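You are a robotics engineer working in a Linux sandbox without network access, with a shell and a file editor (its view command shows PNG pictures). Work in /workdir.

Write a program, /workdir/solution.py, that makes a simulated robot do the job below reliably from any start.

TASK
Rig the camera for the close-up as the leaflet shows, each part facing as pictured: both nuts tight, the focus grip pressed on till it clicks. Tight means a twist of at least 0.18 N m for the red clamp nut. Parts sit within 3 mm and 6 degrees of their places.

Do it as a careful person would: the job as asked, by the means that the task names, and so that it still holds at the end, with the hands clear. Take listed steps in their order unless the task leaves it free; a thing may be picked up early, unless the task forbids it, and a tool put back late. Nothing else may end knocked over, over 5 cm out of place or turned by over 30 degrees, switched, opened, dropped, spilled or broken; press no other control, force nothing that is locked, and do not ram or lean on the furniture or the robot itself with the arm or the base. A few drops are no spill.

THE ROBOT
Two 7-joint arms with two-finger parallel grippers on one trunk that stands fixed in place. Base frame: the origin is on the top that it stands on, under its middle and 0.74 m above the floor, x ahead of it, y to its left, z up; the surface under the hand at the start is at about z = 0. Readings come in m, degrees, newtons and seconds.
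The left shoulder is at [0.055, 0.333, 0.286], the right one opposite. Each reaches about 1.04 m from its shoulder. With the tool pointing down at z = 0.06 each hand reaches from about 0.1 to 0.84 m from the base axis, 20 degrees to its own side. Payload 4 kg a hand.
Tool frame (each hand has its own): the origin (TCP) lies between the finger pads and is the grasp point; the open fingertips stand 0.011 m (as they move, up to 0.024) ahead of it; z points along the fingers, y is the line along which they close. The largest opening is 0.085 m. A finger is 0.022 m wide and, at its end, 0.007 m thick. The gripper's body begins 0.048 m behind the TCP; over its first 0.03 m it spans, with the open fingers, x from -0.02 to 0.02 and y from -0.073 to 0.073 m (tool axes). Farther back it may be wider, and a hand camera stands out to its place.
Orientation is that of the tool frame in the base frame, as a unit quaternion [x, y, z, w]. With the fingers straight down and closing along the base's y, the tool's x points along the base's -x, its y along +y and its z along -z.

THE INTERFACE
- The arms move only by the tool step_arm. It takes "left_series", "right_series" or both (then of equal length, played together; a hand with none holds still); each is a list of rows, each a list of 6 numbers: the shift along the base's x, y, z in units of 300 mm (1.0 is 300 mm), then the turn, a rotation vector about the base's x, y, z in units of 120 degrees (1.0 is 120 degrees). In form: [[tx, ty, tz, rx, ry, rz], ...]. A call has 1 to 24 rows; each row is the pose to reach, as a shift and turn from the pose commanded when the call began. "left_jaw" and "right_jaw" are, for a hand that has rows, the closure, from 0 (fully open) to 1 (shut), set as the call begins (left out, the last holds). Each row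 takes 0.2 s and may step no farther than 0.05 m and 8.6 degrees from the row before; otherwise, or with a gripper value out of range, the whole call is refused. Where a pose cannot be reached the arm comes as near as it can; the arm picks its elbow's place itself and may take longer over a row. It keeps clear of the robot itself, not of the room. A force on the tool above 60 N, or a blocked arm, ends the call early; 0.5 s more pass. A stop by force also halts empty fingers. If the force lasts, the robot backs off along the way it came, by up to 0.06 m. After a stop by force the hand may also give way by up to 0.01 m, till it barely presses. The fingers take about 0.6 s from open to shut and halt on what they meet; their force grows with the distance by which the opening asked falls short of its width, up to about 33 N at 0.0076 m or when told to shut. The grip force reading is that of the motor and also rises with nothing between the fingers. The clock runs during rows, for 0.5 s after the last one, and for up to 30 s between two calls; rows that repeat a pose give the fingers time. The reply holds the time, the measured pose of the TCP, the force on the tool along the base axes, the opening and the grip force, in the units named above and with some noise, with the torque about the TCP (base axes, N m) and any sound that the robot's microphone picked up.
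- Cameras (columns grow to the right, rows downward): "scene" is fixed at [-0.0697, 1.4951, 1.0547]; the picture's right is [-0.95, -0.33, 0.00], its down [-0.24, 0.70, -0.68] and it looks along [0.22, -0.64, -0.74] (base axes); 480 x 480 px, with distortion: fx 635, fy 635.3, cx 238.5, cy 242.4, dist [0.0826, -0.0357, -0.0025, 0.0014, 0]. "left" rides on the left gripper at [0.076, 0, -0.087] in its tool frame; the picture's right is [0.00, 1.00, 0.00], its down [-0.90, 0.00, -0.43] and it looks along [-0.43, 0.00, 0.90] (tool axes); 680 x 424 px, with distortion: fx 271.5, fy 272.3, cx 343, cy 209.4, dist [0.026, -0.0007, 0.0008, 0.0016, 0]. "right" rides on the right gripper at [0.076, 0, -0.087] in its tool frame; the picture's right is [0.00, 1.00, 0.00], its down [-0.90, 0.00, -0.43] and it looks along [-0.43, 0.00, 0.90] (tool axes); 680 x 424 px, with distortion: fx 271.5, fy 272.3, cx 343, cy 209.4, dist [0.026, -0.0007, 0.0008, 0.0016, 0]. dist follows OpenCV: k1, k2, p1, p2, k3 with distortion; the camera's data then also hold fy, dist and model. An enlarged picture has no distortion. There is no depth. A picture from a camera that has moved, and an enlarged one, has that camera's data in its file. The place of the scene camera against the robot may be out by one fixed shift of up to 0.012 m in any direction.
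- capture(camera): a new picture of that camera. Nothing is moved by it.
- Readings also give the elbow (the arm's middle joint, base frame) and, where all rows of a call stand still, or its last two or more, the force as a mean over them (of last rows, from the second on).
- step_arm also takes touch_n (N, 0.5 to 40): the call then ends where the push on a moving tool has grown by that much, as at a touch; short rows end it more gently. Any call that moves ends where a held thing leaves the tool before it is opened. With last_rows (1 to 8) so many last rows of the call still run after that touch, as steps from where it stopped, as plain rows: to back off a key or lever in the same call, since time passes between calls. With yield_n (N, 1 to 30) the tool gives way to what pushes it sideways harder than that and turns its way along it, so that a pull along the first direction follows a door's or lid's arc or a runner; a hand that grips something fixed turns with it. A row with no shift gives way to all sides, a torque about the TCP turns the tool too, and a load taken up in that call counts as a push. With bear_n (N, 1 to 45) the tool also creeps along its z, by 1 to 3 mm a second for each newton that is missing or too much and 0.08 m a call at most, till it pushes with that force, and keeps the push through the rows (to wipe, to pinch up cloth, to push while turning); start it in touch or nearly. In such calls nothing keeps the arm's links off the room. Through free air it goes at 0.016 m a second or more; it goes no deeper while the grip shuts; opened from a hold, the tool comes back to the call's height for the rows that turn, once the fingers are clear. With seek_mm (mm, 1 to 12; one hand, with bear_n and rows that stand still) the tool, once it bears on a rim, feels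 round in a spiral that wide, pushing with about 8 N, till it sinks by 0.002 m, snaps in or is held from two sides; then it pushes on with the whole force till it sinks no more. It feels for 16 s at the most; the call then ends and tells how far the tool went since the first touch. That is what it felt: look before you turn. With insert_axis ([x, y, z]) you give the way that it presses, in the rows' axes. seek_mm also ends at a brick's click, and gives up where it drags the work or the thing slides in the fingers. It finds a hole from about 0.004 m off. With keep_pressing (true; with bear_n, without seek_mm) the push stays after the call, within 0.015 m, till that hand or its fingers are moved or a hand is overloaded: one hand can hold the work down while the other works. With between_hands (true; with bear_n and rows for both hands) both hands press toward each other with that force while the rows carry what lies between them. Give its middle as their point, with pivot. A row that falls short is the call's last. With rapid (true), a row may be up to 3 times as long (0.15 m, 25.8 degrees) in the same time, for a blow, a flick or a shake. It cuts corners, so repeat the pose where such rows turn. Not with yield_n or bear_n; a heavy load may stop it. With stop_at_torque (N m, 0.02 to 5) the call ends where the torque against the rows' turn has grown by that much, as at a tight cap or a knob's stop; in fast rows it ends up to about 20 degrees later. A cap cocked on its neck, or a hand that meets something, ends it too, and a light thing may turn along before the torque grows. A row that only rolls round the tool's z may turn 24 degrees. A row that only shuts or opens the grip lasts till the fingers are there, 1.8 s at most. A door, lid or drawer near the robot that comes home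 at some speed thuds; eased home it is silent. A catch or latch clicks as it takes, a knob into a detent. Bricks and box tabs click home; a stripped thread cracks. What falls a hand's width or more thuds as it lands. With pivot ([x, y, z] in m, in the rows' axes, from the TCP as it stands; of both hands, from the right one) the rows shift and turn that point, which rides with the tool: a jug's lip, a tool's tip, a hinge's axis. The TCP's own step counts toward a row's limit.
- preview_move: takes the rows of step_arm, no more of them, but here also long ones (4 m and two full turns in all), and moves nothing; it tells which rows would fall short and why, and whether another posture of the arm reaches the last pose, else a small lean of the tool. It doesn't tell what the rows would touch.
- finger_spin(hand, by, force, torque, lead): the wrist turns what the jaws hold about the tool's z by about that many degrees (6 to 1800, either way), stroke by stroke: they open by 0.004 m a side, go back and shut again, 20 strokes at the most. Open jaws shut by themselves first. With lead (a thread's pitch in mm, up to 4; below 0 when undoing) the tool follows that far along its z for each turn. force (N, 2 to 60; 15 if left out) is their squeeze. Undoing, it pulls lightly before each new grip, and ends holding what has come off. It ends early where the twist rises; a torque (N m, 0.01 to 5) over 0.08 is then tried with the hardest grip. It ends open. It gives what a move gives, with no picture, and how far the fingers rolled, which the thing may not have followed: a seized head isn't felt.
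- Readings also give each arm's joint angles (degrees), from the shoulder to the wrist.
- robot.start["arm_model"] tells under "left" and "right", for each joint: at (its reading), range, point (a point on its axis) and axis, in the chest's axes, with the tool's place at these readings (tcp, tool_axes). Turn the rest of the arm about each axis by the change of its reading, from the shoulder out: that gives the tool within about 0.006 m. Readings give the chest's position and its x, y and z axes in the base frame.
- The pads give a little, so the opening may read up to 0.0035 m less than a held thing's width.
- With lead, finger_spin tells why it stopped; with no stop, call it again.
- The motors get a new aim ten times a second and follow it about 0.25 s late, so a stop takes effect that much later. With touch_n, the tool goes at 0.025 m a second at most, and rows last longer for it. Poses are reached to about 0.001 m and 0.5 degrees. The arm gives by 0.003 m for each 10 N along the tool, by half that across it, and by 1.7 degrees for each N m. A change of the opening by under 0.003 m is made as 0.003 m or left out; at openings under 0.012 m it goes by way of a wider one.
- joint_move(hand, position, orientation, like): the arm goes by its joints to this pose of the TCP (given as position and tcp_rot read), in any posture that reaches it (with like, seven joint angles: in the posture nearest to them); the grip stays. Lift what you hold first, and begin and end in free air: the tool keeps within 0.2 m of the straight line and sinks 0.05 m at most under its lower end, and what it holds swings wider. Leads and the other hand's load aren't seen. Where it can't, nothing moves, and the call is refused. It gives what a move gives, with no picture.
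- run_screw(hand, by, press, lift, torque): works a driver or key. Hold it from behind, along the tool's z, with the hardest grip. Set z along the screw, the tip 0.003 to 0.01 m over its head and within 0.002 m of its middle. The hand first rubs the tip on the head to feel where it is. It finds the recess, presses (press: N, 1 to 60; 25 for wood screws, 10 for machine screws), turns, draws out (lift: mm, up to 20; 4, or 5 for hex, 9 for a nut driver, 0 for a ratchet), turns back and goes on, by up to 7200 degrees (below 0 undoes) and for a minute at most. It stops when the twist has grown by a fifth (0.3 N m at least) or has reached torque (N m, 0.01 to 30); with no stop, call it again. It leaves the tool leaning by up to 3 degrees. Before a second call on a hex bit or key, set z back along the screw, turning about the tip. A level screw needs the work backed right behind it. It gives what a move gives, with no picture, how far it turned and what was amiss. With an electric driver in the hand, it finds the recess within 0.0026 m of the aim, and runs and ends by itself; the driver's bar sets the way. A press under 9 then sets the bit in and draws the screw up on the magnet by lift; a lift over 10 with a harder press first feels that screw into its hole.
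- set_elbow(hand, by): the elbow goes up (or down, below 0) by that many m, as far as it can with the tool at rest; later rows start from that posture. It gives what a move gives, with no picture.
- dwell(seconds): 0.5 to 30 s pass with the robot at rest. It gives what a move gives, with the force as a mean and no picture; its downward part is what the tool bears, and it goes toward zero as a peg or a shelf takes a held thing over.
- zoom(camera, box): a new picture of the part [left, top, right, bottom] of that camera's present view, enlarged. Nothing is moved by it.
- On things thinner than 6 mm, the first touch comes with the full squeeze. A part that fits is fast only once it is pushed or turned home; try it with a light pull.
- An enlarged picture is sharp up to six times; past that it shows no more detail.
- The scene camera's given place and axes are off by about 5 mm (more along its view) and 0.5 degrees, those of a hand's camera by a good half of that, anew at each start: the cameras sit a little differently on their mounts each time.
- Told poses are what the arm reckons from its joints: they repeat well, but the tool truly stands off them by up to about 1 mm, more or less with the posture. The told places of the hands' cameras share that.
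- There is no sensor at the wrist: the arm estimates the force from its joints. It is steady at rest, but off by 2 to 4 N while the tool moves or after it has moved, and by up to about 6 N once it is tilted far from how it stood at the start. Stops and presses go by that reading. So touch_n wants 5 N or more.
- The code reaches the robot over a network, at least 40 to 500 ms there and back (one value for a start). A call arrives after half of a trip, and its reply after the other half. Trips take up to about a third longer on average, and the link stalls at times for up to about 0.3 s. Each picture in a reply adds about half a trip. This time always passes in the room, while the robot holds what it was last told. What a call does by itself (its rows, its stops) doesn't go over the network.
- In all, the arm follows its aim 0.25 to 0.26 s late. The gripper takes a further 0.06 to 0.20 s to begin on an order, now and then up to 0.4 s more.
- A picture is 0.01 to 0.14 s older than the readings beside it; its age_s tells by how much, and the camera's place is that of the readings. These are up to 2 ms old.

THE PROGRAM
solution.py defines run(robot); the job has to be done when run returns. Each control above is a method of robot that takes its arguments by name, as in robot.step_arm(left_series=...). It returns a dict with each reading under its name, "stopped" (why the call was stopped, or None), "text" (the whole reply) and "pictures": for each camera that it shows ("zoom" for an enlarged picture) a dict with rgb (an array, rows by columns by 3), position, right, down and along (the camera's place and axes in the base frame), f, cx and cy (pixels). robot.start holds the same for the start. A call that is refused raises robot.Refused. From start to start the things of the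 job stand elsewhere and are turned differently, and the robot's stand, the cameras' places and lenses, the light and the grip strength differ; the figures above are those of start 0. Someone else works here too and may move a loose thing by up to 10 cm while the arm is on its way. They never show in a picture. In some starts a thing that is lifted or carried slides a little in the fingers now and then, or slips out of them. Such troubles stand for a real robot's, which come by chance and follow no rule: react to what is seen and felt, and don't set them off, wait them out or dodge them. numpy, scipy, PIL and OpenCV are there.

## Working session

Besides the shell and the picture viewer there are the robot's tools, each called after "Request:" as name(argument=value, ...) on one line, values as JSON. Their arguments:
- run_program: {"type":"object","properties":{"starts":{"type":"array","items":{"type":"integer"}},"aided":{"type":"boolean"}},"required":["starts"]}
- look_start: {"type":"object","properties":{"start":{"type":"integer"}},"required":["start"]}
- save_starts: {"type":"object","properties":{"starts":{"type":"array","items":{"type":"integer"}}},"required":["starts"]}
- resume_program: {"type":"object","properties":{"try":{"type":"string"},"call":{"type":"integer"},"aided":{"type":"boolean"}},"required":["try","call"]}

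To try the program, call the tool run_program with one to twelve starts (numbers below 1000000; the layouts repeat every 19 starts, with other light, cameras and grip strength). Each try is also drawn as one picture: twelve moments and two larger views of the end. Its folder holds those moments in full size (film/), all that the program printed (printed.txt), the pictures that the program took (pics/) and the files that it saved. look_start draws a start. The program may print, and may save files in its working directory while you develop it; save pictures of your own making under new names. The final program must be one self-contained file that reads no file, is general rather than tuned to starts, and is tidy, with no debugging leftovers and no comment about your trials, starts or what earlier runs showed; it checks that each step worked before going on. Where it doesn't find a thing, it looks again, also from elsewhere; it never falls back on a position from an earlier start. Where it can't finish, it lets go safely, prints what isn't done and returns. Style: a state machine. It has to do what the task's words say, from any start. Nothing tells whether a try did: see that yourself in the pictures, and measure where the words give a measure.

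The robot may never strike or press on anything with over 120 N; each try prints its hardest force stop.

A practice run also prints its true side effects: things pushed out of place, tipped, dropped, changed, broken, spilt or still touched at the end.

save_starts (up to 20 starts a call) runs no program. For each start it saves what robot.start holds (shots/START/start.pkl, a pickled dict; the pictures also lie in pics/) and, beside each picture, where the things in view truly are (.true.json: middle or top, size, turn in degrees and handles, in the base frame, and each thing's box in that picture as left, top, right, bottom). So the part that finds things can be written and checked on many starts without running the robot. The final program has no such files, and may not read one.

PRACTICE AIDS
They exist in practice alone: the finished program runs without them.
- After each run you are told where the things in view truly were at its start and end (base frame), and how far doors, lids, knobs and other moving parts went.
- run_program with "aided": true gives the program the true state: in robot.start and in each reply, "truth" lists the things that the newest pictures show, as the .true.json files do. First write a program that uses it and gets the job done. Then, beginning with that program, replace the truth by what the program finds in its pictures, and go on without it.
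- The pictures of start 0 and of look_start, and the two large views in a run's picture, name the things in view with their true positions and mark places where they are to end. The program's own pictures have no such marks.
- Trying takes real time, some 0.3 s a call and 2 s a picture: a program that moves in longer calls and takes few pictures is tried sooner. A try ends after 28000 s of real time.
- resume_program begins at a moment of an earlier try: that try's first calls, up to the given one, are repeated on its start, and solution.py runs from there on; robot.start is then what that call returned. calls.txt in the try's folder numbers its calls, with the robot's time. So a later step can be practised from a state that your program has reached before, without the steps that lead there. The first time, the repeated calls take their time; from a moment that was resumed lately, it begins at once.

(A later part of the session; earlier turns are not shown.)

```bash
cd /workdir; wc -l w/src/*.py; cat w/ed.py; cat w/build.sh; cat w/src/20_parts.py
```

```text
   233 w/src/10_geometry.py
   290 w/src/20_parts.py
   380 w/src/30_vision.py
   272 w/src/40_bench.py
   245 w/src/50_arm.py
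   378 w/src/60_planner.py
   266 w/src/70_pilot.py
   524 w/src/80_job.py
  2588 total
def sub(f, a, b, n=1):
    p='/workdir/w/src/'+f; s=open(p).read()
    assert s.count(a)>=1, (f,a)
    if n==1: assert s.count(a)==1, (f,a,s.count(a))
    open(p,'w').write(s.replace(a,b))
def cut(f, a, b, new):
    p='/workdir/w/src/'+f; s=open(p).read()
    assert s.count(a)==1, (f,a,s.count(a))
    i=s.index(a); j=s.index(b,i+1) if b else len(s)
    open(p,'w').write(s[:i]+new+s[j:])
G,P,V,B,A,L,T,J='10_geometry.py 20_parts.py 30_vision.py 40_bench.py 50_arm.py 60_planner.py 70_pilot.py 80_job.py'.split()
#!/bin/bash
# usage: build.sh [extra files...]
cd /workdir
cat w/src/*.py "$@" > solution.py
python3 -c "import ast;ast.parse(open('solution.py').read())"


# ---------------------------------------------------------------- the kit (all sizes in mm)
# The sled's x runs from the camera toward the hood; its focus block is on the -y side.

def span(sign, a, b):
    return sorted((sign * a, sign * b))


def tenon(x, y, z):
    return [box(x, y, (z[0], z[1] - 2), METAL), box(x, y, (z[1] - 2, z[1]), METAL, (1.2, 1.2))]


def opening(x, y, top):
    return box(x, y, (top - 1, top + 0.05), HOLE)


def socket(x, y):
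    return box(both(x / 2), both(y / 2), (-0.05, 1), HOLE)


def bore(radius, bottom, top):
    return drum(2, (0, 0), radius, (bottom - 0.05, top + 0.05), HOLE, sides=16)


def pin(middle, radius, z):
    return [drum(2, middle, radius, (z[0], z[1] - 1), METAL, sides=12),
            drum(2, middle, radius, (z[1] - 1, z[1]), METAL, radius - 1, sides=12)]


def sled_shape():
    solids = [box(both(154.5), both(50), (0, 15), DARK), box((1, 39), (-85.7, -49), (0, 29.7), DARK),
              *pin((20, -68), 4.1, (29.7, 42.3)), box((26, 40.2), both(12), (15, 53.4), METAL),
              box((62, 98.2), both(19), (15, 37.8), METAL), *tenon((71.9, 88.2), both(12.1), (37.8, 47.2)),
              box((-83.1, -17), both(19), (15, 39.8), METAL), *tenon((-70.2, -29.8), both(8.1), (39.8, 52.3))]
    for end in (-1, 1):
        saddle = span(end, 123, 147.3)
        solids += [box(span(end, 147.3, 154.2), both(50), (15, 45.9), METAL), box(saddle, both(50), (15, 22.3), METAL),
                   *pin((end * STUD, 0), 3, (34.2, 64.2))]
        for y in (both(22), (38, 50), (-50, -38)):
            solids += [box(saddle, y, (22.3, 31.2), METAL), box(saddle, y, (31.2, 34.2), METAL, (0, 1.9))]
    return Shape(solids, 0.7)


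def camera_shape():
    solids = [box(both(35), both(29), (0, 71.8), DARK), opening((-31.1, -8.9), both(19.1), 71.8),
              opening((-3.2, 2.1), both(12.6), 71.8), *tenon((14.9, 27.1), both(12.1), (71.8, 81)),
              box((35, 46.1), both(29.1), (8.6, 12.6), METAL), box((-28, 8), (-29.05, -28), (45, 65), SCREEN),
              socket(41.4, 17.2)]
    for side in (-1, 1):
        solids += [box((35, 46.1), span(side, 25.6, 29.1), (12.6, 50), METAL),
                   box((39.8, 46.1), span(side, 19.6, 25.6), (12.6, 50), METAL)]
    return Shape(solids, 0.9)


def floodlight_shape():
    solids = [box(both(14), both(27), (0, 46), TEAL), box((14, 22.8), both(27), (0, 7), TEAL), socket(11, 11)]
    for side in (-1, 1):
        solids += [box((14, 22.8), span(side, 22.6, 27), (7, 46), TEAL),
                   box((19.2, 22.8), span(side, 19, 22.6), (7, 46), TEAL)]
    return Shape(solids, 0.7)


def lens_shape():
    rings = [(25, -31.1, -28, METAL), (19.1, -28, -20, CHROME), (24, -20, 24, DARK), (24, 24, 27.2, YELLOW),
             (24, 27.2, 32, DARK)]
    return Shape([drum(0, (0, 0), radius, (a, b), tint, sides=32) for radius, a, b, tint in rings])


def hood_shape():
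    slots = [opening(span(side, 8.3, 15.7), both(31), 78) for side in (-1, 1)]
    return plain(48, 76, 78, DARK, 1.0, *slots, box(both(24.05), both(23.5), (21.5, 65.7), HOLE), socket(17.3, 25.2))


def filter_shape(tint):
    sides = [box(both(3), span(side, 22.4, 30), (7.6, 51.6), tint) for side in (-1, 1)]
    return Shape([*sides, *(box(both(3), both(30), z, tint) for z in ((0, 7.6), (51.6, 85)))], 0.5)


def bar_shape():
    tenons = [solid for y in (-60, 0, 60) for solid in tenon(both(5), (y - 5, y + 5), (14, 25.2))]
    return plain(26, 156, 14, METAL, 0.4, *tenons, socket(13.2, 25.2))


def microphone_shape():
    return plain(24.2, 24.2, 18, DARK, 1.3, socket(11, 11), drum(0, (0, 29), 9, (-30, -4.3), CHROME),
                 drum(0, (0, 29), 12, (-4.3, 28.5), PURPLE), drum(0, (0, 29), 12, (28.5, 34), PURPLE, 8))


def card_rack_shape():
    cuts = (-80, -63.6, -56.4, -23.6, -16.4, 17.2, 22.8, 57.2, 62.8, 80)
    return Shape([box(both(80), both(33), (0, 4), SLATE)]
                 + [box(cuts[i:i + 2], both(33), (4, 19.7), SLATE) for i in range(0, 10, 2)], 0.3)


def sloped(foot, top, half, height, tint):
    """A solid whose extent in x changes from foot to top."""
    return box(foot, both(half), (0, 0), tint)[0], box(top, both(half), (height, height), tint)[0], tint


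def trunk_shape():
    pole = drum(2, (0, 0), 19, (110, 0), DARK, sides=8)[0], drum(2, (-170, 0), 24, (800, 0), DARK, sides=8)[0], DARK
    return Shape([drum(2, (0, 0), 46, (0, 55), DARK, sides=12), drum(2, (0, 0), 36, (55, 92), DARK, sides=12),
                  box((-110, 73), both(27), (92, 122), DARK), pole])


def plain(x, y, height, tint, fillet, *extras):
    return Shape([box(both(x / 2), both(y / 2), (0, height), tint), *extras], fillet)


def footed(x, y, height, tint, fillet):
    """A block whose foot is chamfered all round."""
    dx, dy = min(1.2, x / 4.5), 1.2
    return Shape([box(both(x / 2 - dx), both(y / 2 - dy), (0, 2), tint, (-dx, -dy)),
                  box(both(x / 2), both(y / 2), (2, height), tint)], fillet, 35)


STUD = 134.7
SHAPES = {
    'sled': sled_shape(),
    'rod': Shape([drum(0, (0, 0), 7.4, both(146), DARK)]),
    'clamp': plain(24, 90, 12, METAL, 0.3, bore(3.7, 0, 12)),
    'nut': Shape([drum(2, (0, 0), 8, (0, 5), RED), drum(2, (0, 0), 14.3, (5, 18.2), RED), bore(3.2, 0, 18.2)], 0.5),
    'grip': Shape([drum(2, (0, 0), 15.6, (0, 20.4), WHITE), bore(4.3, 0, 1)]),
    'camera': camera_shape(),
    'lens': lens_shape(),
    'cartridge': footed(4.1, 24, 36, BLUE, 0.1),
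    'battery': footed(21, 37, 50, YELLOW, 0.3),
    'hood': hood_shape(),
    'green': filter_shape(GREEN),
    'orange': filter_shape(ORANGE),
    'bar': bar_shape(),
    'floodlight': floodlight_shape(),
    'microphone': microphone_shape(),
    'monitor': plain(68, 22, 52, DARK, 1.6, box(both(30), (-11.05, -10), (5, 47), SCREEN), socket(11, 11)),
    'diffuser': footed(4.2, 44, 60, WHITE, 0.1),
    'card rack': card_rack_shape(),
    'rod rack': Shape([box(span(end, 92, 108.2), both(40.3), (0, 11.6), SLATE) for end in (-1, 1)]
                      + [box(both(92), both(5.9), (0, 4.2), SLATE)], 0.3),
    'leaflet': Shape([sloped((0, 3), (149, 152), 210, 262, WHITE)]),
    'leaflet stand': Shape([sloped((0, 193), (149, 155), 211, 264, WHITE)]),
    'trunk': trunk_shape(),
    'column': Shape([drum(2, (0, 0), 48, (0, 190), WHITE, sides=16), drum(2, (0, 0), 62, (190, 340), WHITE, sides=16)]),
}


@dataclass(frozen=True)
class Hold:
    """A way to grip a part: closing along its y (across 0) or its x (across 90), with sizes in mm."""
    across: float
    width: float
    height: float
    spot: tuple = (0, 0)
    cost: float = 0.0


@dataclass(frozen=True)
class Clasp:
    """A way to grip a part that has fallen: the axis to close along, the width there and the pads' middle (mm)."""
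    axis: int
    width: float
    middle: tuple


def clasps(middle, *widths):
    """Clasps about one point along x, y and z, where a width is given."""
    return tuple(Clasp(axis, width, middle) for axis, width in enumerate(widths) if width)


@dataclass(frozen=True)
class Kind:
    """How a part is told apart and handled; heights are in mm.

    period: its look repeats every so many degrees about z (0 for a round one)
    proof: the least score that counts as having found it
    holds: how it is held for fitting, with the height of the fingertips
    rest: its origin's height where it lies ready
    guide: how far above its seat the guides begin
    drop: how far above its seat it is let go
    pitch: how far the hand may lean while fitting it
    falls: the turns, as rotation vectors in degrees, that it may lie in after a fall
    clasps: how it is held to roll it upright again, or to take it from where it has fallen
    """
    period: int
    proof: float
    holds: tuple = ()
    rest: float = 0.0
    guide: float = 0.0
    drop: float = 0.0
    pitch: float = 36.0
    falls: tuple = ()
    clasps: tuple = ()


STANDING, INVERTED = (0, 0, 0), (0, 180, 0)
ON_FRONT, ON_BACK, ON_LEFT, ON_RIGHT = (0, 90, 0), (0, -90, 0), (-90, 0, 0), (90, 0, 0)
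SIDES = (ON_FRONT, ON_BACK, ON_LEFT, ON_RIGHT)


def card(thickness, width, height, exposed, guide, proof):
    holds = (Hold(90, thickness, height - exposed), Hold(0, width, height - exposed, cost=6))
    spare = clasps((0, 0, height - 5.8), 0, width) + clasps((0, 0, height / 2), 0, width, height * (height < 80))
    return Kind(180, proof, holds, rest=4, guide=guide, falls=(ON_FRONT, ON_LEFT), clasps=spare)


KINDS = {
    'sled': Kind(360, 0.33),
    'card rack': Kind(180, 0.3),
    'rod rack': Kind(180, 0.33),
    'rod': Kind(180, 0.5, (Hold(0, 14.8, -4.5, (-2, 0)), *(Hold(0, 14.8, -4.5, (x, 0), 4) for x in both(30))),
                rest=13.6, guide=24, pitch=24, clasps=clasps((-60, 0, 0), 0, 14.8) + clasps((60, 0, 0), 0, 14.8)),
    'camera': Kind(360, 0.35, (Hold(0, 58, 42, (-1, 0)), Hold(0, 58, 56, (-1, 0), 0.6), Hold(90, 70, 56, cost=2)),
                   guide=13, falls=(*SIDES, (0, -170, 0)),
                   clasps=clasps((0, 0, 36), 0, 58) + clasps((0, 0, 62), 70) + clasps((5, 0, 36), 0, 0, 71.8)),
    'hood': Kind(180, 0.45, (Hold(90, 48, 65), Hold(0, 76, 52, cost=0.4), Hold(90, 48, 45, cost=0.1)),
                 guide=10, falls=(ON_FRONT, ON_LEFT, INVERTED), clasps=clasps((0, 0, 39), 48, 76, 78)),
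    'lens': Kind(360, 0.35, (Hold(0, 48, -9, (2, 0)),), rest=24.7, guide=60, falls=(ON_FRONT, ON_BACK),
                 clasps=clasps((2, 0, 0), 0, 48) + clasps((0.45, 0, 0), 63.1)),
    'bar': Kind(180, 0.35, (Hold(90, 26, 3, (0, 27)), Hold(90, 26, 3, (0, -27))), guide=10, pitch=24,
                falls=(ON_FRONT, INVERTED), clasps=clasps((0, 45, 7), 26) + clasps((0, -45, 7), 26)),
    'floodlight': Kind(360, 0.3, (Hold(0, 54, 22, (1, 0)), Hold(90, 28, 26, cost=2)), guide=12, drop=0.7,
                       falls=(*SIDES, INVERTED), clasps=clasps((0, 0, 23), 0, 54, 46) + clasps((4.4, 21, 23), 36.8)
                       + clasps((4.4, -21, 23), 36.8)),
    'battery': Kind(180, 0.4, (Hold(0, 37, 35), Hold(90, 21, 30, cost=1)),
                    guide=31, falls=(ON_FRONT, ON_LEFT), clasps=clasps((0, 0, 25), 21, 37, 50)),
    'microphone': Kind(360, 0.38, (Hold(0, 24, 9),), guide=12, drop=0.4, falls=(ON_LEFT, ON_RIGHT, (0, 44, 0), (0, -48, 0)),
                       clasps=clasps((2, 0, 29), 64) + clasps((6, 0, 29), 0, 24) + clasps((0, 0, 9), 24.2, 24.2)
                       + clasps((3, 0, 20.5), 0, 0, 41)),
    'monitor': Kind(360, 0.45, (Hold(0, 22, 28), Hold(90, 68, 28, cost=0.6)), guide=12, drop=0.7,
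                    falls=(*SIDES, INVERTED), clasps=clasps((0, 0, 26), 68, 22, 52)),
    'clamp': Kind(180, 0.42, (Hold(90, 24, 2), *(Hold(90, 24, 4.5, (0, y), 0.1 + abs(y) / 16) for y in (0, 32, -32))),
                  guide=27, drop=5.8, pitch=0, falls=(ON_FRONT,), clasps=clasps((0, 0, 6), 24)),
    'grip': Kind(0, 0.42, (Hold(0, 31, 5),),
                 guide=13, drop=1.5, pitch=0, falls=(ON_FRONT, INVERTED), clasps=clasps((0, 0, 10.2), 0, 31, 20.4)),
    'nut': Kind(0, 0.4, (Hold(0, 28.6, 6.5),), guide=15, drop=5, pitch=0, falls=(ON_FRONT, INVERTED),
                clasps=clasps((0, 0, 11.6), 0, 28.6) + clasps((0, 0, 9.1), 0, 0, 18.2)),
    'green': card(6, 60, 85, 16, 66, 0.3),
    'orange': card(6, 60, 85, 16, 66, 0.33),
    'cartridge': card(4.1, 24, 36, 15, 17, 0.23),
    'diffuser': card(4.2, 44, 60, 16, 40, 0.26),
}
CARDS = ('green', 'orange', 'cartridge', 'diffuser')
BLOCKS = ('clamp', 'battery', 'cartridge', 'diffuser')
STOREY = 0.045


def lying(kind, spin):
    """A part's pose on the bare table, turned by a rotation vector, with its middle over the origin."""
    return SHAPES[kind].grounded(turn(spin, 1) @ shift(-SHAPES[kind].middle))


def twins(kind, frame):
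    """The poses in which a part looks the same as in this one."""
    return [frame @ pose(yaw=yaw) for yaw in range(0, 360, KINDS[kind].period or 360)]


def upended(kind, frame):
    """The pose in which a part fills the same room with its top where its foot was."""
    return frame @ swivelled(np.eye(4), SHAPES[kind].middle, (1, 0, 0), 180)


@lru_cache(maxsize=None)
def leanings(kind):
    """Poses of a part that leans on other things or lies on top of them, with its middle over the origin."""
    shape, period = SHAPES[kind], KINDS[kind].period
    step = min(math.degrees(0.012 / shape.radius), 22)
    tilts = np.linspace(0, 180, 2 * round(90 / step) + 1)
    if kind in ('rod', 'lens'):
        spins = [(0, tilt - 90, 0) for tilt in tilts]
    else:
        counts = np.maximum(np.round(period * np.sin(np.radians(tilts)) / step), 1)
        spins = [pose(yaw=period * i / count)[:3, 1] * tilt for tilt, count in zip(tilts, counts) for i in np.arange(count)]
    poses = [lying(kind, spin) for spin in spins]
    return [raised(at, lift) for at in poses for lift in np.arange(0, STOREY, 0.011) if apply(at, shape.middle)[2] + lift < 0.066]


# The leaflet's steps in their order: the part, what it sits on, and where in that thing's frame.
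LEAFLET = [
    ('rod', 'sled', (0, 30, 29.8)), ('rod', 'sled', (0, -30, 29.8)),
    ('clamp', 'sled', (-134.5, 0, 37.3)), ('clamp', 'sled', (134.5, 0, 37.3)),
    ('nut', 'sled', (-STUD, 0, 49.3)), ('nut', 'sled', (STUD, 0, 49.3)), ('grip', 'sled', (20, -68, 30)),
    ('camera', 'sled', (-50, 0, 39.8)),
    ('lens', 'camera', (66.9, 0, 37.6)),
    ('cartridge', 'camera', (-0.55, 0, 55.8)), ('battery', 'camera', (-20, 0, 41.8)),
    ('hood', 'sled', (80, 0, 37.8)),
    ('orange', 'hood', (-12, 0, 13)), ('green', 'hood', (12, 0, 13)),
    ('bar', 'camera', (21, 0, 71.8)),
    ('microphone', 'bar', (0, 0, 14)), ('floodlight', 'bar', (0, 60, 14)), ('monitor', 'bar', (0, -60, 14)),
    ('diffuser', 'floodlight', (16.6, 0, 7)),
]
```

```bash
cd /workdir; sed -n 1,420p w/src/80_job.py
```

```text
# ---------------------------------------------------------------- the job

HOSTS = {host for _, host, _ in LEAFLET}
FASTENED = ('nut', 'grip')
SURROUNDS = Shape([box(both(45), both(45), (-15, 20), DARK)]).corners
PINNED, PIN_TOUCH = ('clamp', 'nut', 'grip'), 15.0
FEELERS = ((0, 0), (-0.5, 0), (0, -0.8), (-1.2, 0), (1.1, 0), (0, 0.9), (-2.4, 0), (2.4, 0), (1.2, -1.2), (-1.2, 1.2),
           (-1.2, -1.2), (1.2, 1.2), (4, 0), (-4, 0))
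NUT_TORQUE, NUT_PITCH, PRESS_FORCE = 0.3, 1.0, 36.0
DIP = 2 * MM
PATIENCE, MOST_ROUNDS, MOST_REVIEWS = 12, 30, 4


class Job(Pilot):
    """The state machine; each state is a method that returns the next state."""

    def __init__(self, robot):
        super().__init__(robot)
        self.fitted, self.origins = {}, {}
        self.step, self.move, self.lost_at = None, None, None
        self.setbacks, self.rounds, self.stalls, self.fastenings, self.reviews = (Counter() for _ in range(5))
        self.attempts, self.searches, self.review_due = 0, 0, False

    def run(self):
        state = self.survey
        while state:
            try:
                state = state()
            except Setback as setback:
                print(f'{state.__name__}: {setback}')
                self.setbacks[self.step] += 1
                state = self.recover if self.setbacks[self.step] < PATIENCE else self.finish

    # Finding things

    def survey(self):
        """Finds the sled and the kit, and how the left camera sits on its hand."""
        self.fold()
        views = self.tour(FIRST_STOPS, 40 * self.setbacks[None])
        shape = SHAPES['sled']
        guess = Sweep(views, (0.2, -0.1), (0.5, 0.8), 0.17).search(shape, np.eye(4), 360, 1)[0][1]
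        frame, self.arm.correction = calibrate(alone(shape), guess, views, self.arm.correction, 8 * MM)
        if judge(shape, frame, views).score < KINDS['sled'].proof:
            raise Setback('the sled is not in sight')
        self.bench.things = [Thing('sled', frame)]
        self.make_room()
        views += self.tour(MORE_STOPS)
        self.travel(tool_pose((frame[0, 3] + 0.05, frame[1, 3], SURVEY_HEIGHT), 180, (0, 30)))
        views.append(self.look())
        self.calibrate_on(self.bench.sled, views)
        self.bench.map_table(self.bench.recognise_all(views))
        return self.search if self.bench.lacks_parts() else self.choose

    def search(self):
        """Looks over the whole table for what is missing, from other sides than before."""
        self.searches += 1
        views = self.tour(FIRST_STOPS + MORE_STOPS, 70 * (-1) ** self.searches)
        for rack in self.bench.all_of('card rack') if any(self.bench.missing(kind) for kind in CARDS) else ():
            views += self.circle(rack.centre, 0.16, (-110, 0, 110), apply(rack.frame, rack.shape.corners * 1.5))
        self.bench.recognise_all(views, 0.8)
        note('searched', [kind for kind in KINDS if self.bench.missing(kind)])
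        if self.step is not None and not self.candidates():
            kind = LEAFLET[self.step][0]
            self.bench.fallen.add(kind)
            self.bench.recognise_all(views, 0.8)
            if not self.candidates():
                raise Setback(f'the {kind} is not in sight')
        return self.choose

    def lose(self, place, fallen):
        """Forgets where the part is, so that it will be looked for round this place."""
        self.bench.things.remove(self.part)
        self.held, self.lost_at = None, place * [1, 1, 0]
        if fallen:
            self.bench.fallen.add(self.part.kind)
            self.review_due = True

    def look_round(self):
        """Looks for a part round the place where it was lost."""
        place, self.lost_at = self.lost_at, None
        self.bench.refresh(self.circle(place, 0.2, (-110, 0, 110)), place, self.review_due)
        note('looked round', [kind for kind in KINDS if self.bench.missing(kind)], [(t.kind, t.centre * 1e3, tilt_of(t.frame)) for t in self.bench.all_of(self.part.kind)])
        return self.search if self.bench.lacks_parts() else self.choose

    # Choosing and taking a part

    def candidates(self):
        """The parts that could serve for the present step; one that already lies on the rig comes first."""
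        parts = [part for part in self.bench.all_of(LEAFLET[self.step][0]) if part not in self.fitted.values()]
        return [part for part in parts if part.host] or parts

    def choose(self):
        """Plans the next move toward the leaflet's first open step."""
        if self.lost_at is not None:
            return self.look_round
        if self.review_due and self.reviews[self.is_rigged()] < MOST_REVIEWS:
            return self.review
        self.step = next((step for step in range(len(LEAFLET)) if step not in self.fitted), None)
        self.rounds[self.step] += 1
        if self.step is None or self.rounds[self.step] > MOST_ROUNDS:
            return self.finish
        parts = self.candidates()
        if not parts:
            return self.search
        for self.part in parts:
            if self.is_home(self.part.frame):
                self.part.put(self.goal(), self.seat()[0])
                return self.examine
        moves = [move for move in (self.planner.plan(part, *self.seat()) for part in parts) if move]
        if not moves and self.stalls[self.step]:
            moves = [move for move in (self.planner.clearing(part, *self.seat()) for part in parts) if move]
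        if not moves:
            self.planner.failed.clear()
            self.planner.awkward.add(self.part.kind)
            self.stalls[self.step] += 1
            note('!! no hand can take the', self.part.kind, self.part.centre * 1e3, tilt_of(self.part.frame))
            if self.part.host:
                return self.examine
            return self.drag if self.stalls[self.step] % 3 == 0 else self.scrutinize
        self.move = min(moves, key=lambda move: move.cost)
        self.part = self.move.part
        self.use(self.move.arm)
        if not self.arm.calibrated:
            self.calibrate_on(self.bench.sled if self.move.host else self.part)
        return self.inspect

    def scrutinize(self):
        """Looks closely all round a part that no hand seems able to take."""
        part, side = self.part, 25 * (-1) ** self.stalls[self.step]
        self.use_eye(part.centre)
        self.measure(self.circle(part.centre, 0.11, (side - 105, side, side + 105), apply(part.frame, part.shape.corners), 0.03))
        return self.choose

    def drag(self):
        """Shifts a part that no hand can take with the shut fingertips, and has it looked for again."""
        stroke = self.planner.stroke(self.part, (self.stalls[self.step] // 3 - 1) % 3)
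        if stroke is None:
            raise Setback(f'no finger can get at the {self.part.kind}')
        arm, start, length = stroke
        self.use(arm)
        self.travel(raised(start, 0.04), 0.0)
        touched = arm.play(between(arm.aim, start, 0.002), touch_n=TOUCH)
        note('drag', arm.side, start[:3, 3] * 1e3, length * 1e3, 180 - tilt_of(start), touched, (arm.tool - start)[:3, 3] * 1e3, arm.reading('wrist_force'))
        push = {'bear_n': TOUCH} if touched else {'touch_n': 2 * TOUCH}
        arm.play(between(arm.aim, shift(length) @ arm.aim, 0.003), **push)
        note('dragged', (arm.tool - start)[:3, 3] * 1e3, arm.reading('wrist_force'))
        arm.forget_aim()
        self.line(raised(arm.aim, 0.06), 0.015)
        self.lose(self.part.centre + length, True)
        return self.choose

    def seat(self):
        """What the present step's part goes on, and its pose in that thing's frame."""
        _, host, place = LEAFLET[self.step]
        return self.bench.all_of(host)[0], shift(np.array(place) * MM)

    def goal(self):
        host, seat = self.seat()
        return host.frame @ seat

    def rule_out(self, frame, reason=''):
        """Keeps the planner from choosing the present grasp again at this pose of the part; gives the setback."""
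        self.planner.failed.append((self.arm, self.move.grasp, frame))
        return Setback(reason)

    def measure(self, views):
        """Takes the part's pose from close pictures; the last of them has to show it."""
        part, before = self.part, self.part.frame
        sweep = Sweep(views, part.centre - 0.04, part.centre + 0.04, 0.16)
        verdict, frame = self.bench.locate(part.kind, sweep, part)
        if part.host or part.kind in self.bench.fallen or verdict.edges < 0.6:
            verdict, frame = self.bench.locate_askew(part.kind, sweep, (verdict, frame), part)
            frame = foot_first(part, frame, views) if part.kind in BLOCKS else frame
        latest = judge(part.shape, frame, views[-1:], self.obstacles(part))
        note('inspect', verdict, latest, apart(frame, part.frame), frame[:3, 3] * 1e3, tilt_of(frame))
        by_shape = KINDS[part.kind].period and min(verdict.edges, latest.edges) > 0.72 and latest.extent > 0.3
        if not by_shape and (verdict.score < 0.36 or verdict.colours < 0.3 or latest.score < 0.3):
            self.bench.rejected.append((part.kind, before))
            self.lose(part.centre, part.host is not None)
            raise Setback(f'the {part.kind} is not where it was')
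        if not KINDS[part.kind].period and frame[2, 2] * before[2, 2] > 0.99:
            frame = swivelled(frame, frame[:3, 3], UP, yaw_of(before) - yaw_of(frame))
        if tilt_of(frame) > 15:
            self.bench.fallen.add(part.kind)
        part.put(frame, part.host)

    def inspect(self):
        """Measures the part closely, just before taking it."""
        move, part, before = self.move, self.part, self.part.frame
        hover = raised(before @ move.grasp.tool, BACK_OFF, move.entry.way)
        if not self.way_to(hover, move.entry.opening):
            raise self.rule_out(before, f'there is no free way to the {part.kind}')
        one_side_tells = not (KINDS[part.kind].period or part.host or part.kind in self.bench.fallen)
        views = [] if one_side_tells else self.look_across(part, hover, 0.02)
        self.travel(hover, move.entry.opening)
        self.measure(views + [self.look_at(part, 0.02)])
        distance, angle = apart(before, part.frame)
        move.entry = self.planner.entry(self.arm, part, part.frame, move.grasp)
        return self.grasp if move.entry and distance < 0.015 and angle < 20 else self.choose

    def grasp(self):
        """Closes the fingers on the part, down to its bed if it is a card that lies flat, and lifts it clear."""
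        move, arm, part = self.move, self.arm, self.part
        flatness = part.frame[2, 0] if part.kind in CARDS else 0.0
        tool = raised(part.frame @ move.grasp.tool, -DIP * flatness * (abs(flatness) > 0.7), part.frame[:3, 0])
        self.line(raised(tool, BACK_OFF - 0.01, move.entry.way), width=move.entry.opening)
        stopped = arm.play(between(arm.aim, tool, 0.005), touch_n=TOUCH)
        if stopped and apart(arm.tool, tool)[0] > 2 * MM:
            raise self.rule_out(part.frame, f'the fingers met something on their way to the {part.kind}')
        arm.set_width(0)
        note('gripped', stopped, arm.width, arm.reading('grip_force'), difference(tool, arm.tool) * 1e3)
        if not self.is_gripped():
            raise self.rule_out(part.frame, f'the fingers did not close on the {part.kind}')
        view = self.look(self.near_pads(part.frame))
        held = self.fit_load(view, inverse(tool) @ part.frame, 3 * MM, GRIPPED)
        note('in hand', self.judge_load(view, held), (held - inverse(tool) @ part.frame)[:3, 3] * 1e3, np.degrees(difference(inverse(tool) @ part.frame, held)[3:]))
        if self.judge_load(view, held).edges < 0.5 and self.setbacks[self.step] < 3:
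            raise Setback(f'the {part.kind} does not sit in the hand as it should')
        self.held = held
        if not part.host:
            self.origins[part] = part.frame
        top = raised(arm.aim, move.entry.straight)
        self.follow(between(arm.aim, top, 0.008) + between(top, raised(top, BACK_OFF / 2, move.entry.way), 0.02))
        return self.carry

    def is_gripped(self):
        width = self.move.grasp.width
        return max(width - 4.5 * MM, 1.5 * MM) < self.arm.width < width + 2.5 * MM

    # Putting it in its place

    def seat_tool(self, height):
        """The tool's pose that holds the part this high over its goal."""
        return raised(self.move.goal, height) @ inverse(self.held)

    def mouth(self):
        """How high over its goal the part meets its guides."""
        return KINDS[self.part.kind].guide * MM if self.move.host else self.move.exit.straight - 6 * MM

    def watch_load(self, *more):
        """A picture of the held part and of further points, and the part's pose in the hand by that picture."""
        if not self.is_gripped():
            raise Setback(f'the {self.part.kind} has left the hand')
        view = self.look(np.vstack([self.near_pads(self.arm.tool @ self.held), *more]))
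        return view, self.track_load(view)

    def carry(self):
        """Brings the part high over its goal and makes sure of the sled and of the part's seat in the hand."""
        move, low = self.move, self.mouth() + 0.02
        over = self.bench.top_of(self.bench.sled, self.part) + 0.015 - move.goal[2, 3] - self.part.shape.low[2]
        high = move.host and over > low and self.planner.reaches(self.arm, self.seat_tool(over))
        self.travel(self.seat_tool(over if high else low))
        self.held = self.watch_load()[1]
        if move.host and not self.measure_sled([self.hide_load(self.look(apply(move.goal, SURROUNDS * 1.8)))], 5 * MM):
            self.find_sled()
            fittings = self.planner.fittings(self.part, *self.seat(), (self.arm, move.grasp))
            self.move = fittings[0] if fittings else self.way_back()
            self.travel(self.seat_tool(self.mouth() + 0.02))
        self.line(self.seat_tool(self.mouth() + 0.02), 0.02)
        self.attempts = 0
        return self.align

    def way_back(self):
        """The move that returns the held part to where it was taken from, if the hand can; else the present move."""
        move, origin = self.move, self.origins[self.part]
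        straight = 0.022 if self.part.kind in CARDS else 0.012
        access = self.planner.access(self.arm, self.part.shape, origin, move.grasp, self.obstacles(), PICK_MARGINS, straight)
        return replace(move, host=None, seat=origin, exit=access) if access else move

    def align(self):
        """Measures the held part and its seat in one picture, just above the guides."""
        move = self.move
        self.line(self.seat_tool(self.mouth() + 0.006), 0.005, touch_n=TOUCH)
        view, self.held = self.watch_load(apply(raised(move.goal, self.mouth() / 2), SURROUNDS))
        if move.host:
            view = self.hide_load(view)
            if not self.measure_sled([view], 2.5 * MM):
                raise Setback('the sled is not where it was')
            if move.host.host:
                frame, share = self.refit(move.host, [view], 1.5 * MM, MEASURED)
                note('host', share, difference(move.host.frame, frame) * 1e3)
                move.host.put(frame, move.host.host)
        return self.insert

    def insert(self):
        """Lowers the part into its guides; each new attempt feels for them a little farther aside."""
        arm, mouth = self.arm, self.mouth()
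        drop = KINDS[self.part.kind].drop * MM if self.move.host else 0.0
        aside = self.seat_tool(0)[:3, :2] @ FEELERS[self.attempts] * [MM, MM, 0]
        above, entered, seated = (shift(aside) @ self.seat_tool(height)
                                  for height in (mouth + 0.004, max(mouth - 0.005, drop), drop))
        self.line(above, 0.01)
        force = PIN_TOUCH if self.move.host and self.part.kind in PINNED else TOUCH
        stopped = arm.play(between(above, entered, 0.0015) + between(entered, seated, 0.003), touch_n=force)
        short = arm.tool[2, 3] - seated[2, 3]
        note('inserted', self.attempts, stopped, difference(seated, arm.tool) * 1e3, arm.reading('wrist_force'))
        if not self.is_gripped():
            raise Setback(f'the {self.part.kind} has left the hand')
        if not self.move.host:
            if short > 0.005 and self.move.seat is not self.origins[self.part]:
                self.bench.occupy(self.part.shape, self.move.seat)
                raise Setback(f'the place for the {self.part.kind} is not free')
            return self.release if short < 0.007 else self.retry
        if short > max(mouth - 0.005 - drop, 0.002):
            return self.retry
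        if short > 0.004:
            stopped = arm.play(between(arm.aim, seated, 0.002), touch_n=2 * TOUCH)
            note('pushed', stopped, difference(seated, arm.tool) * 1e3)
        return self.settle

    def settle(self):
        """Makes sure, before letting go, that the part went in and that neither it nor the bar gave way instead."""
        move, corners = self.move, self.part.shape.corners
        on_bar = move.host.kind == 'bar'
        view, held = self.watch_load(*([apply(move.host.frame, move.host.shape.corners)] if on_bar else []))
        rise = (apply(view.tool @ held, corners) - apply(move.goal, corners))[:, 2].max()
        note('settle', rise * 1e3 - KINDS[self.part.kind].drop)
        if rise > (KINDS[self.part.kind].drop + 5.5) * MM and self.setbacks[self.step] < 2:
            return self.retry
        return self.retry if on_bar and self.is_tipped(move.host, self.hide_load(view)) else self.release

    def retry(self):
        """Lifts the part off the rim that it has met."""
        self.attempts += 1
        self.lift(self.mouth() + 0.006)
        if self.attempts == len(FEELERS):
            raise Setback(f'the {self.part.kind} does not go in')
        return self.align

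    def lift(self, height):
        aim = self.arm.aim
        self.line(raised(aim, max(self.seat_tool(height)[2, 3] - aim[2, 3], 0.005)), 0.006)

    def release(self):
        """Opens the fingers and backs off."""
        move = self.move
        self.arm.set_width(move.exit.opening)
        self.held = None
        self.part.put(self.goal() if move.host else move.goal, move.host)
        self.line(raised(self.arm.aim, BACK_OFF, move.exit.way), 0.015)
        return self.verify if move.host else self.choose

    # Fastening

    def tighten(self):
        """Runs the nut down, centring the hand between turns, till the twist has stopped it twice running."""
        self.use(self.move.arm)
        arm, stops, opening = self.arm, 0, 0.042
        tool = raised(self.move.goal @ self.move.grasp.tool, -2.5 * MM)
        self.travel(raised(tool, 0.045), opening)
        self.line(tool, 0.005, touch_n=TOUCH)
        for _ in range(9):
            reply = self.link.call('finger_spin', hand=arm.side, by=120 if stops else 720, torque=NUT_TORQUE, lead=NUT_PITCH)
            arm.forget_aim()
            note('spin', (arm.tool - tool)[:3, 3] * 1e3, reply['text'])
            stops = stops + 1 if 'twist' in (reply['stopped'] or '') else 0
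            arm.set_width(opening)
            if stops == 2:
                self.fastenings[self.step] += 1
                self.line(raised(arm.aim, BACK_OFF), 0.015)
                return self.verify
            self.line(tool_pose(tool[:3, 3], yaw_and_lean(arm.tool)[0]), 0.01)
        raise Setback('the nut does not come tight')

    def press(self):
        """Presses the focus grip on with the shut fingertips till it is heard to snap in."""
        self.use(self.move.arm)
        top = raised(self.goal(), self.part.shape.high[2] + fingertip(0))
        tool = tool_pose(top[:3, 3], yaw_and_lean(self.move.goal @ self.move.grasp.tool)[0])
        self.travel(raised(tool, 0.04), 0.0)
        self.line(raised(tool, 0.012), 0.01, touch_n=TOUCH)
        force = PRESS_FORCE + 4 * bool(self.setbacks[self.step])
        stopped = self.arm.play(between(self.arm.aim, raised(tool, -0.016), 0.0015), touch_n=force)
        note('pressed', stopped, difference(tool, self.arm.tool) * 1e3, self.arm.reading('wrist_force'), self.link.heard)
        self.line(raised(tool, BACK_OFF - 0.02), 0.012, FULL_OPENING / 2)
        if 'snap' not in self.link.heard and 'click' not in self.link.heard:
            raise Setback('the focus grip did not click')
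        self.fastenings[self.step] += 1
        return self.verify

    # Checking

    def toward_goal(self, frame):
        return min(twins(self.part.kind, frame), key=lambda twin: apart(twin, self.goal())[1])

    def is_home(self, frame):
        """Whether the part would be on its seat at this pose; one that is yet to be fastened may stand higher."""
        offset = inverse(self.goal()) @ self.toward_goal(frame)
        if self.part.kind in FASTENED and not self.fastenings[self.step]:
            offset[2, 3] = max(offset[2, 3] - 0.007, min(offset[2, 3], 0))
        angle = apart(offset, np.eye(4))[1] if KINDS[self.part.kind].period else tilt_of(offset)
        return np.linalg.norm(offset[:3, 3]) < 3 * MM and angle < 5

    def measure_fitted(self, views):
        self.measure_sled(views, 3 * MM, self.part)
        return self.appraise(self.part, self.goal(), views)

    def verify(self):
        """Looks whether the part sits on its seat."""
        part = self.part
        views = [self.look_at(part, 0.04)]
        if part.kind in HOSTS or part.kind == 'rod':
            views += self.look_across(part, self.arm.tool, 0.04)
        verdict, frame = self.measure_fitted(views)
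        return self.accept(frame) if self.is_home(frame) and verdict.edges > 0.62 and verdict.score > 0.36 else self.examine

    def examine(self):
        """Looks all round a part that may not be on its seat; if it is not, it will be taken again."""
        part = self.part
        self.use_eye(part.centre)
        distance = self.bench.top_of(part) - part.centre[2] + 0.08
        views = self.circle(part.centre, distance, (-110, 0, 110), apply(part.frame, part.shape.corners * 1.3))
        verdict, frame = self.measure_fitted(views)
        if verdict.edges < 0.7:
            sweep = Sweep(views, part.centre - 0.05, part.centre + 0.05, 0.16)
            verdict, frame = self.bench.locate_askew(part.kind, sweep, (verdict, frame), part)
        fastenings = self.fastenings[self.step]
        if verdict.edges < 0.48 or verdict.score < 0.26:
```

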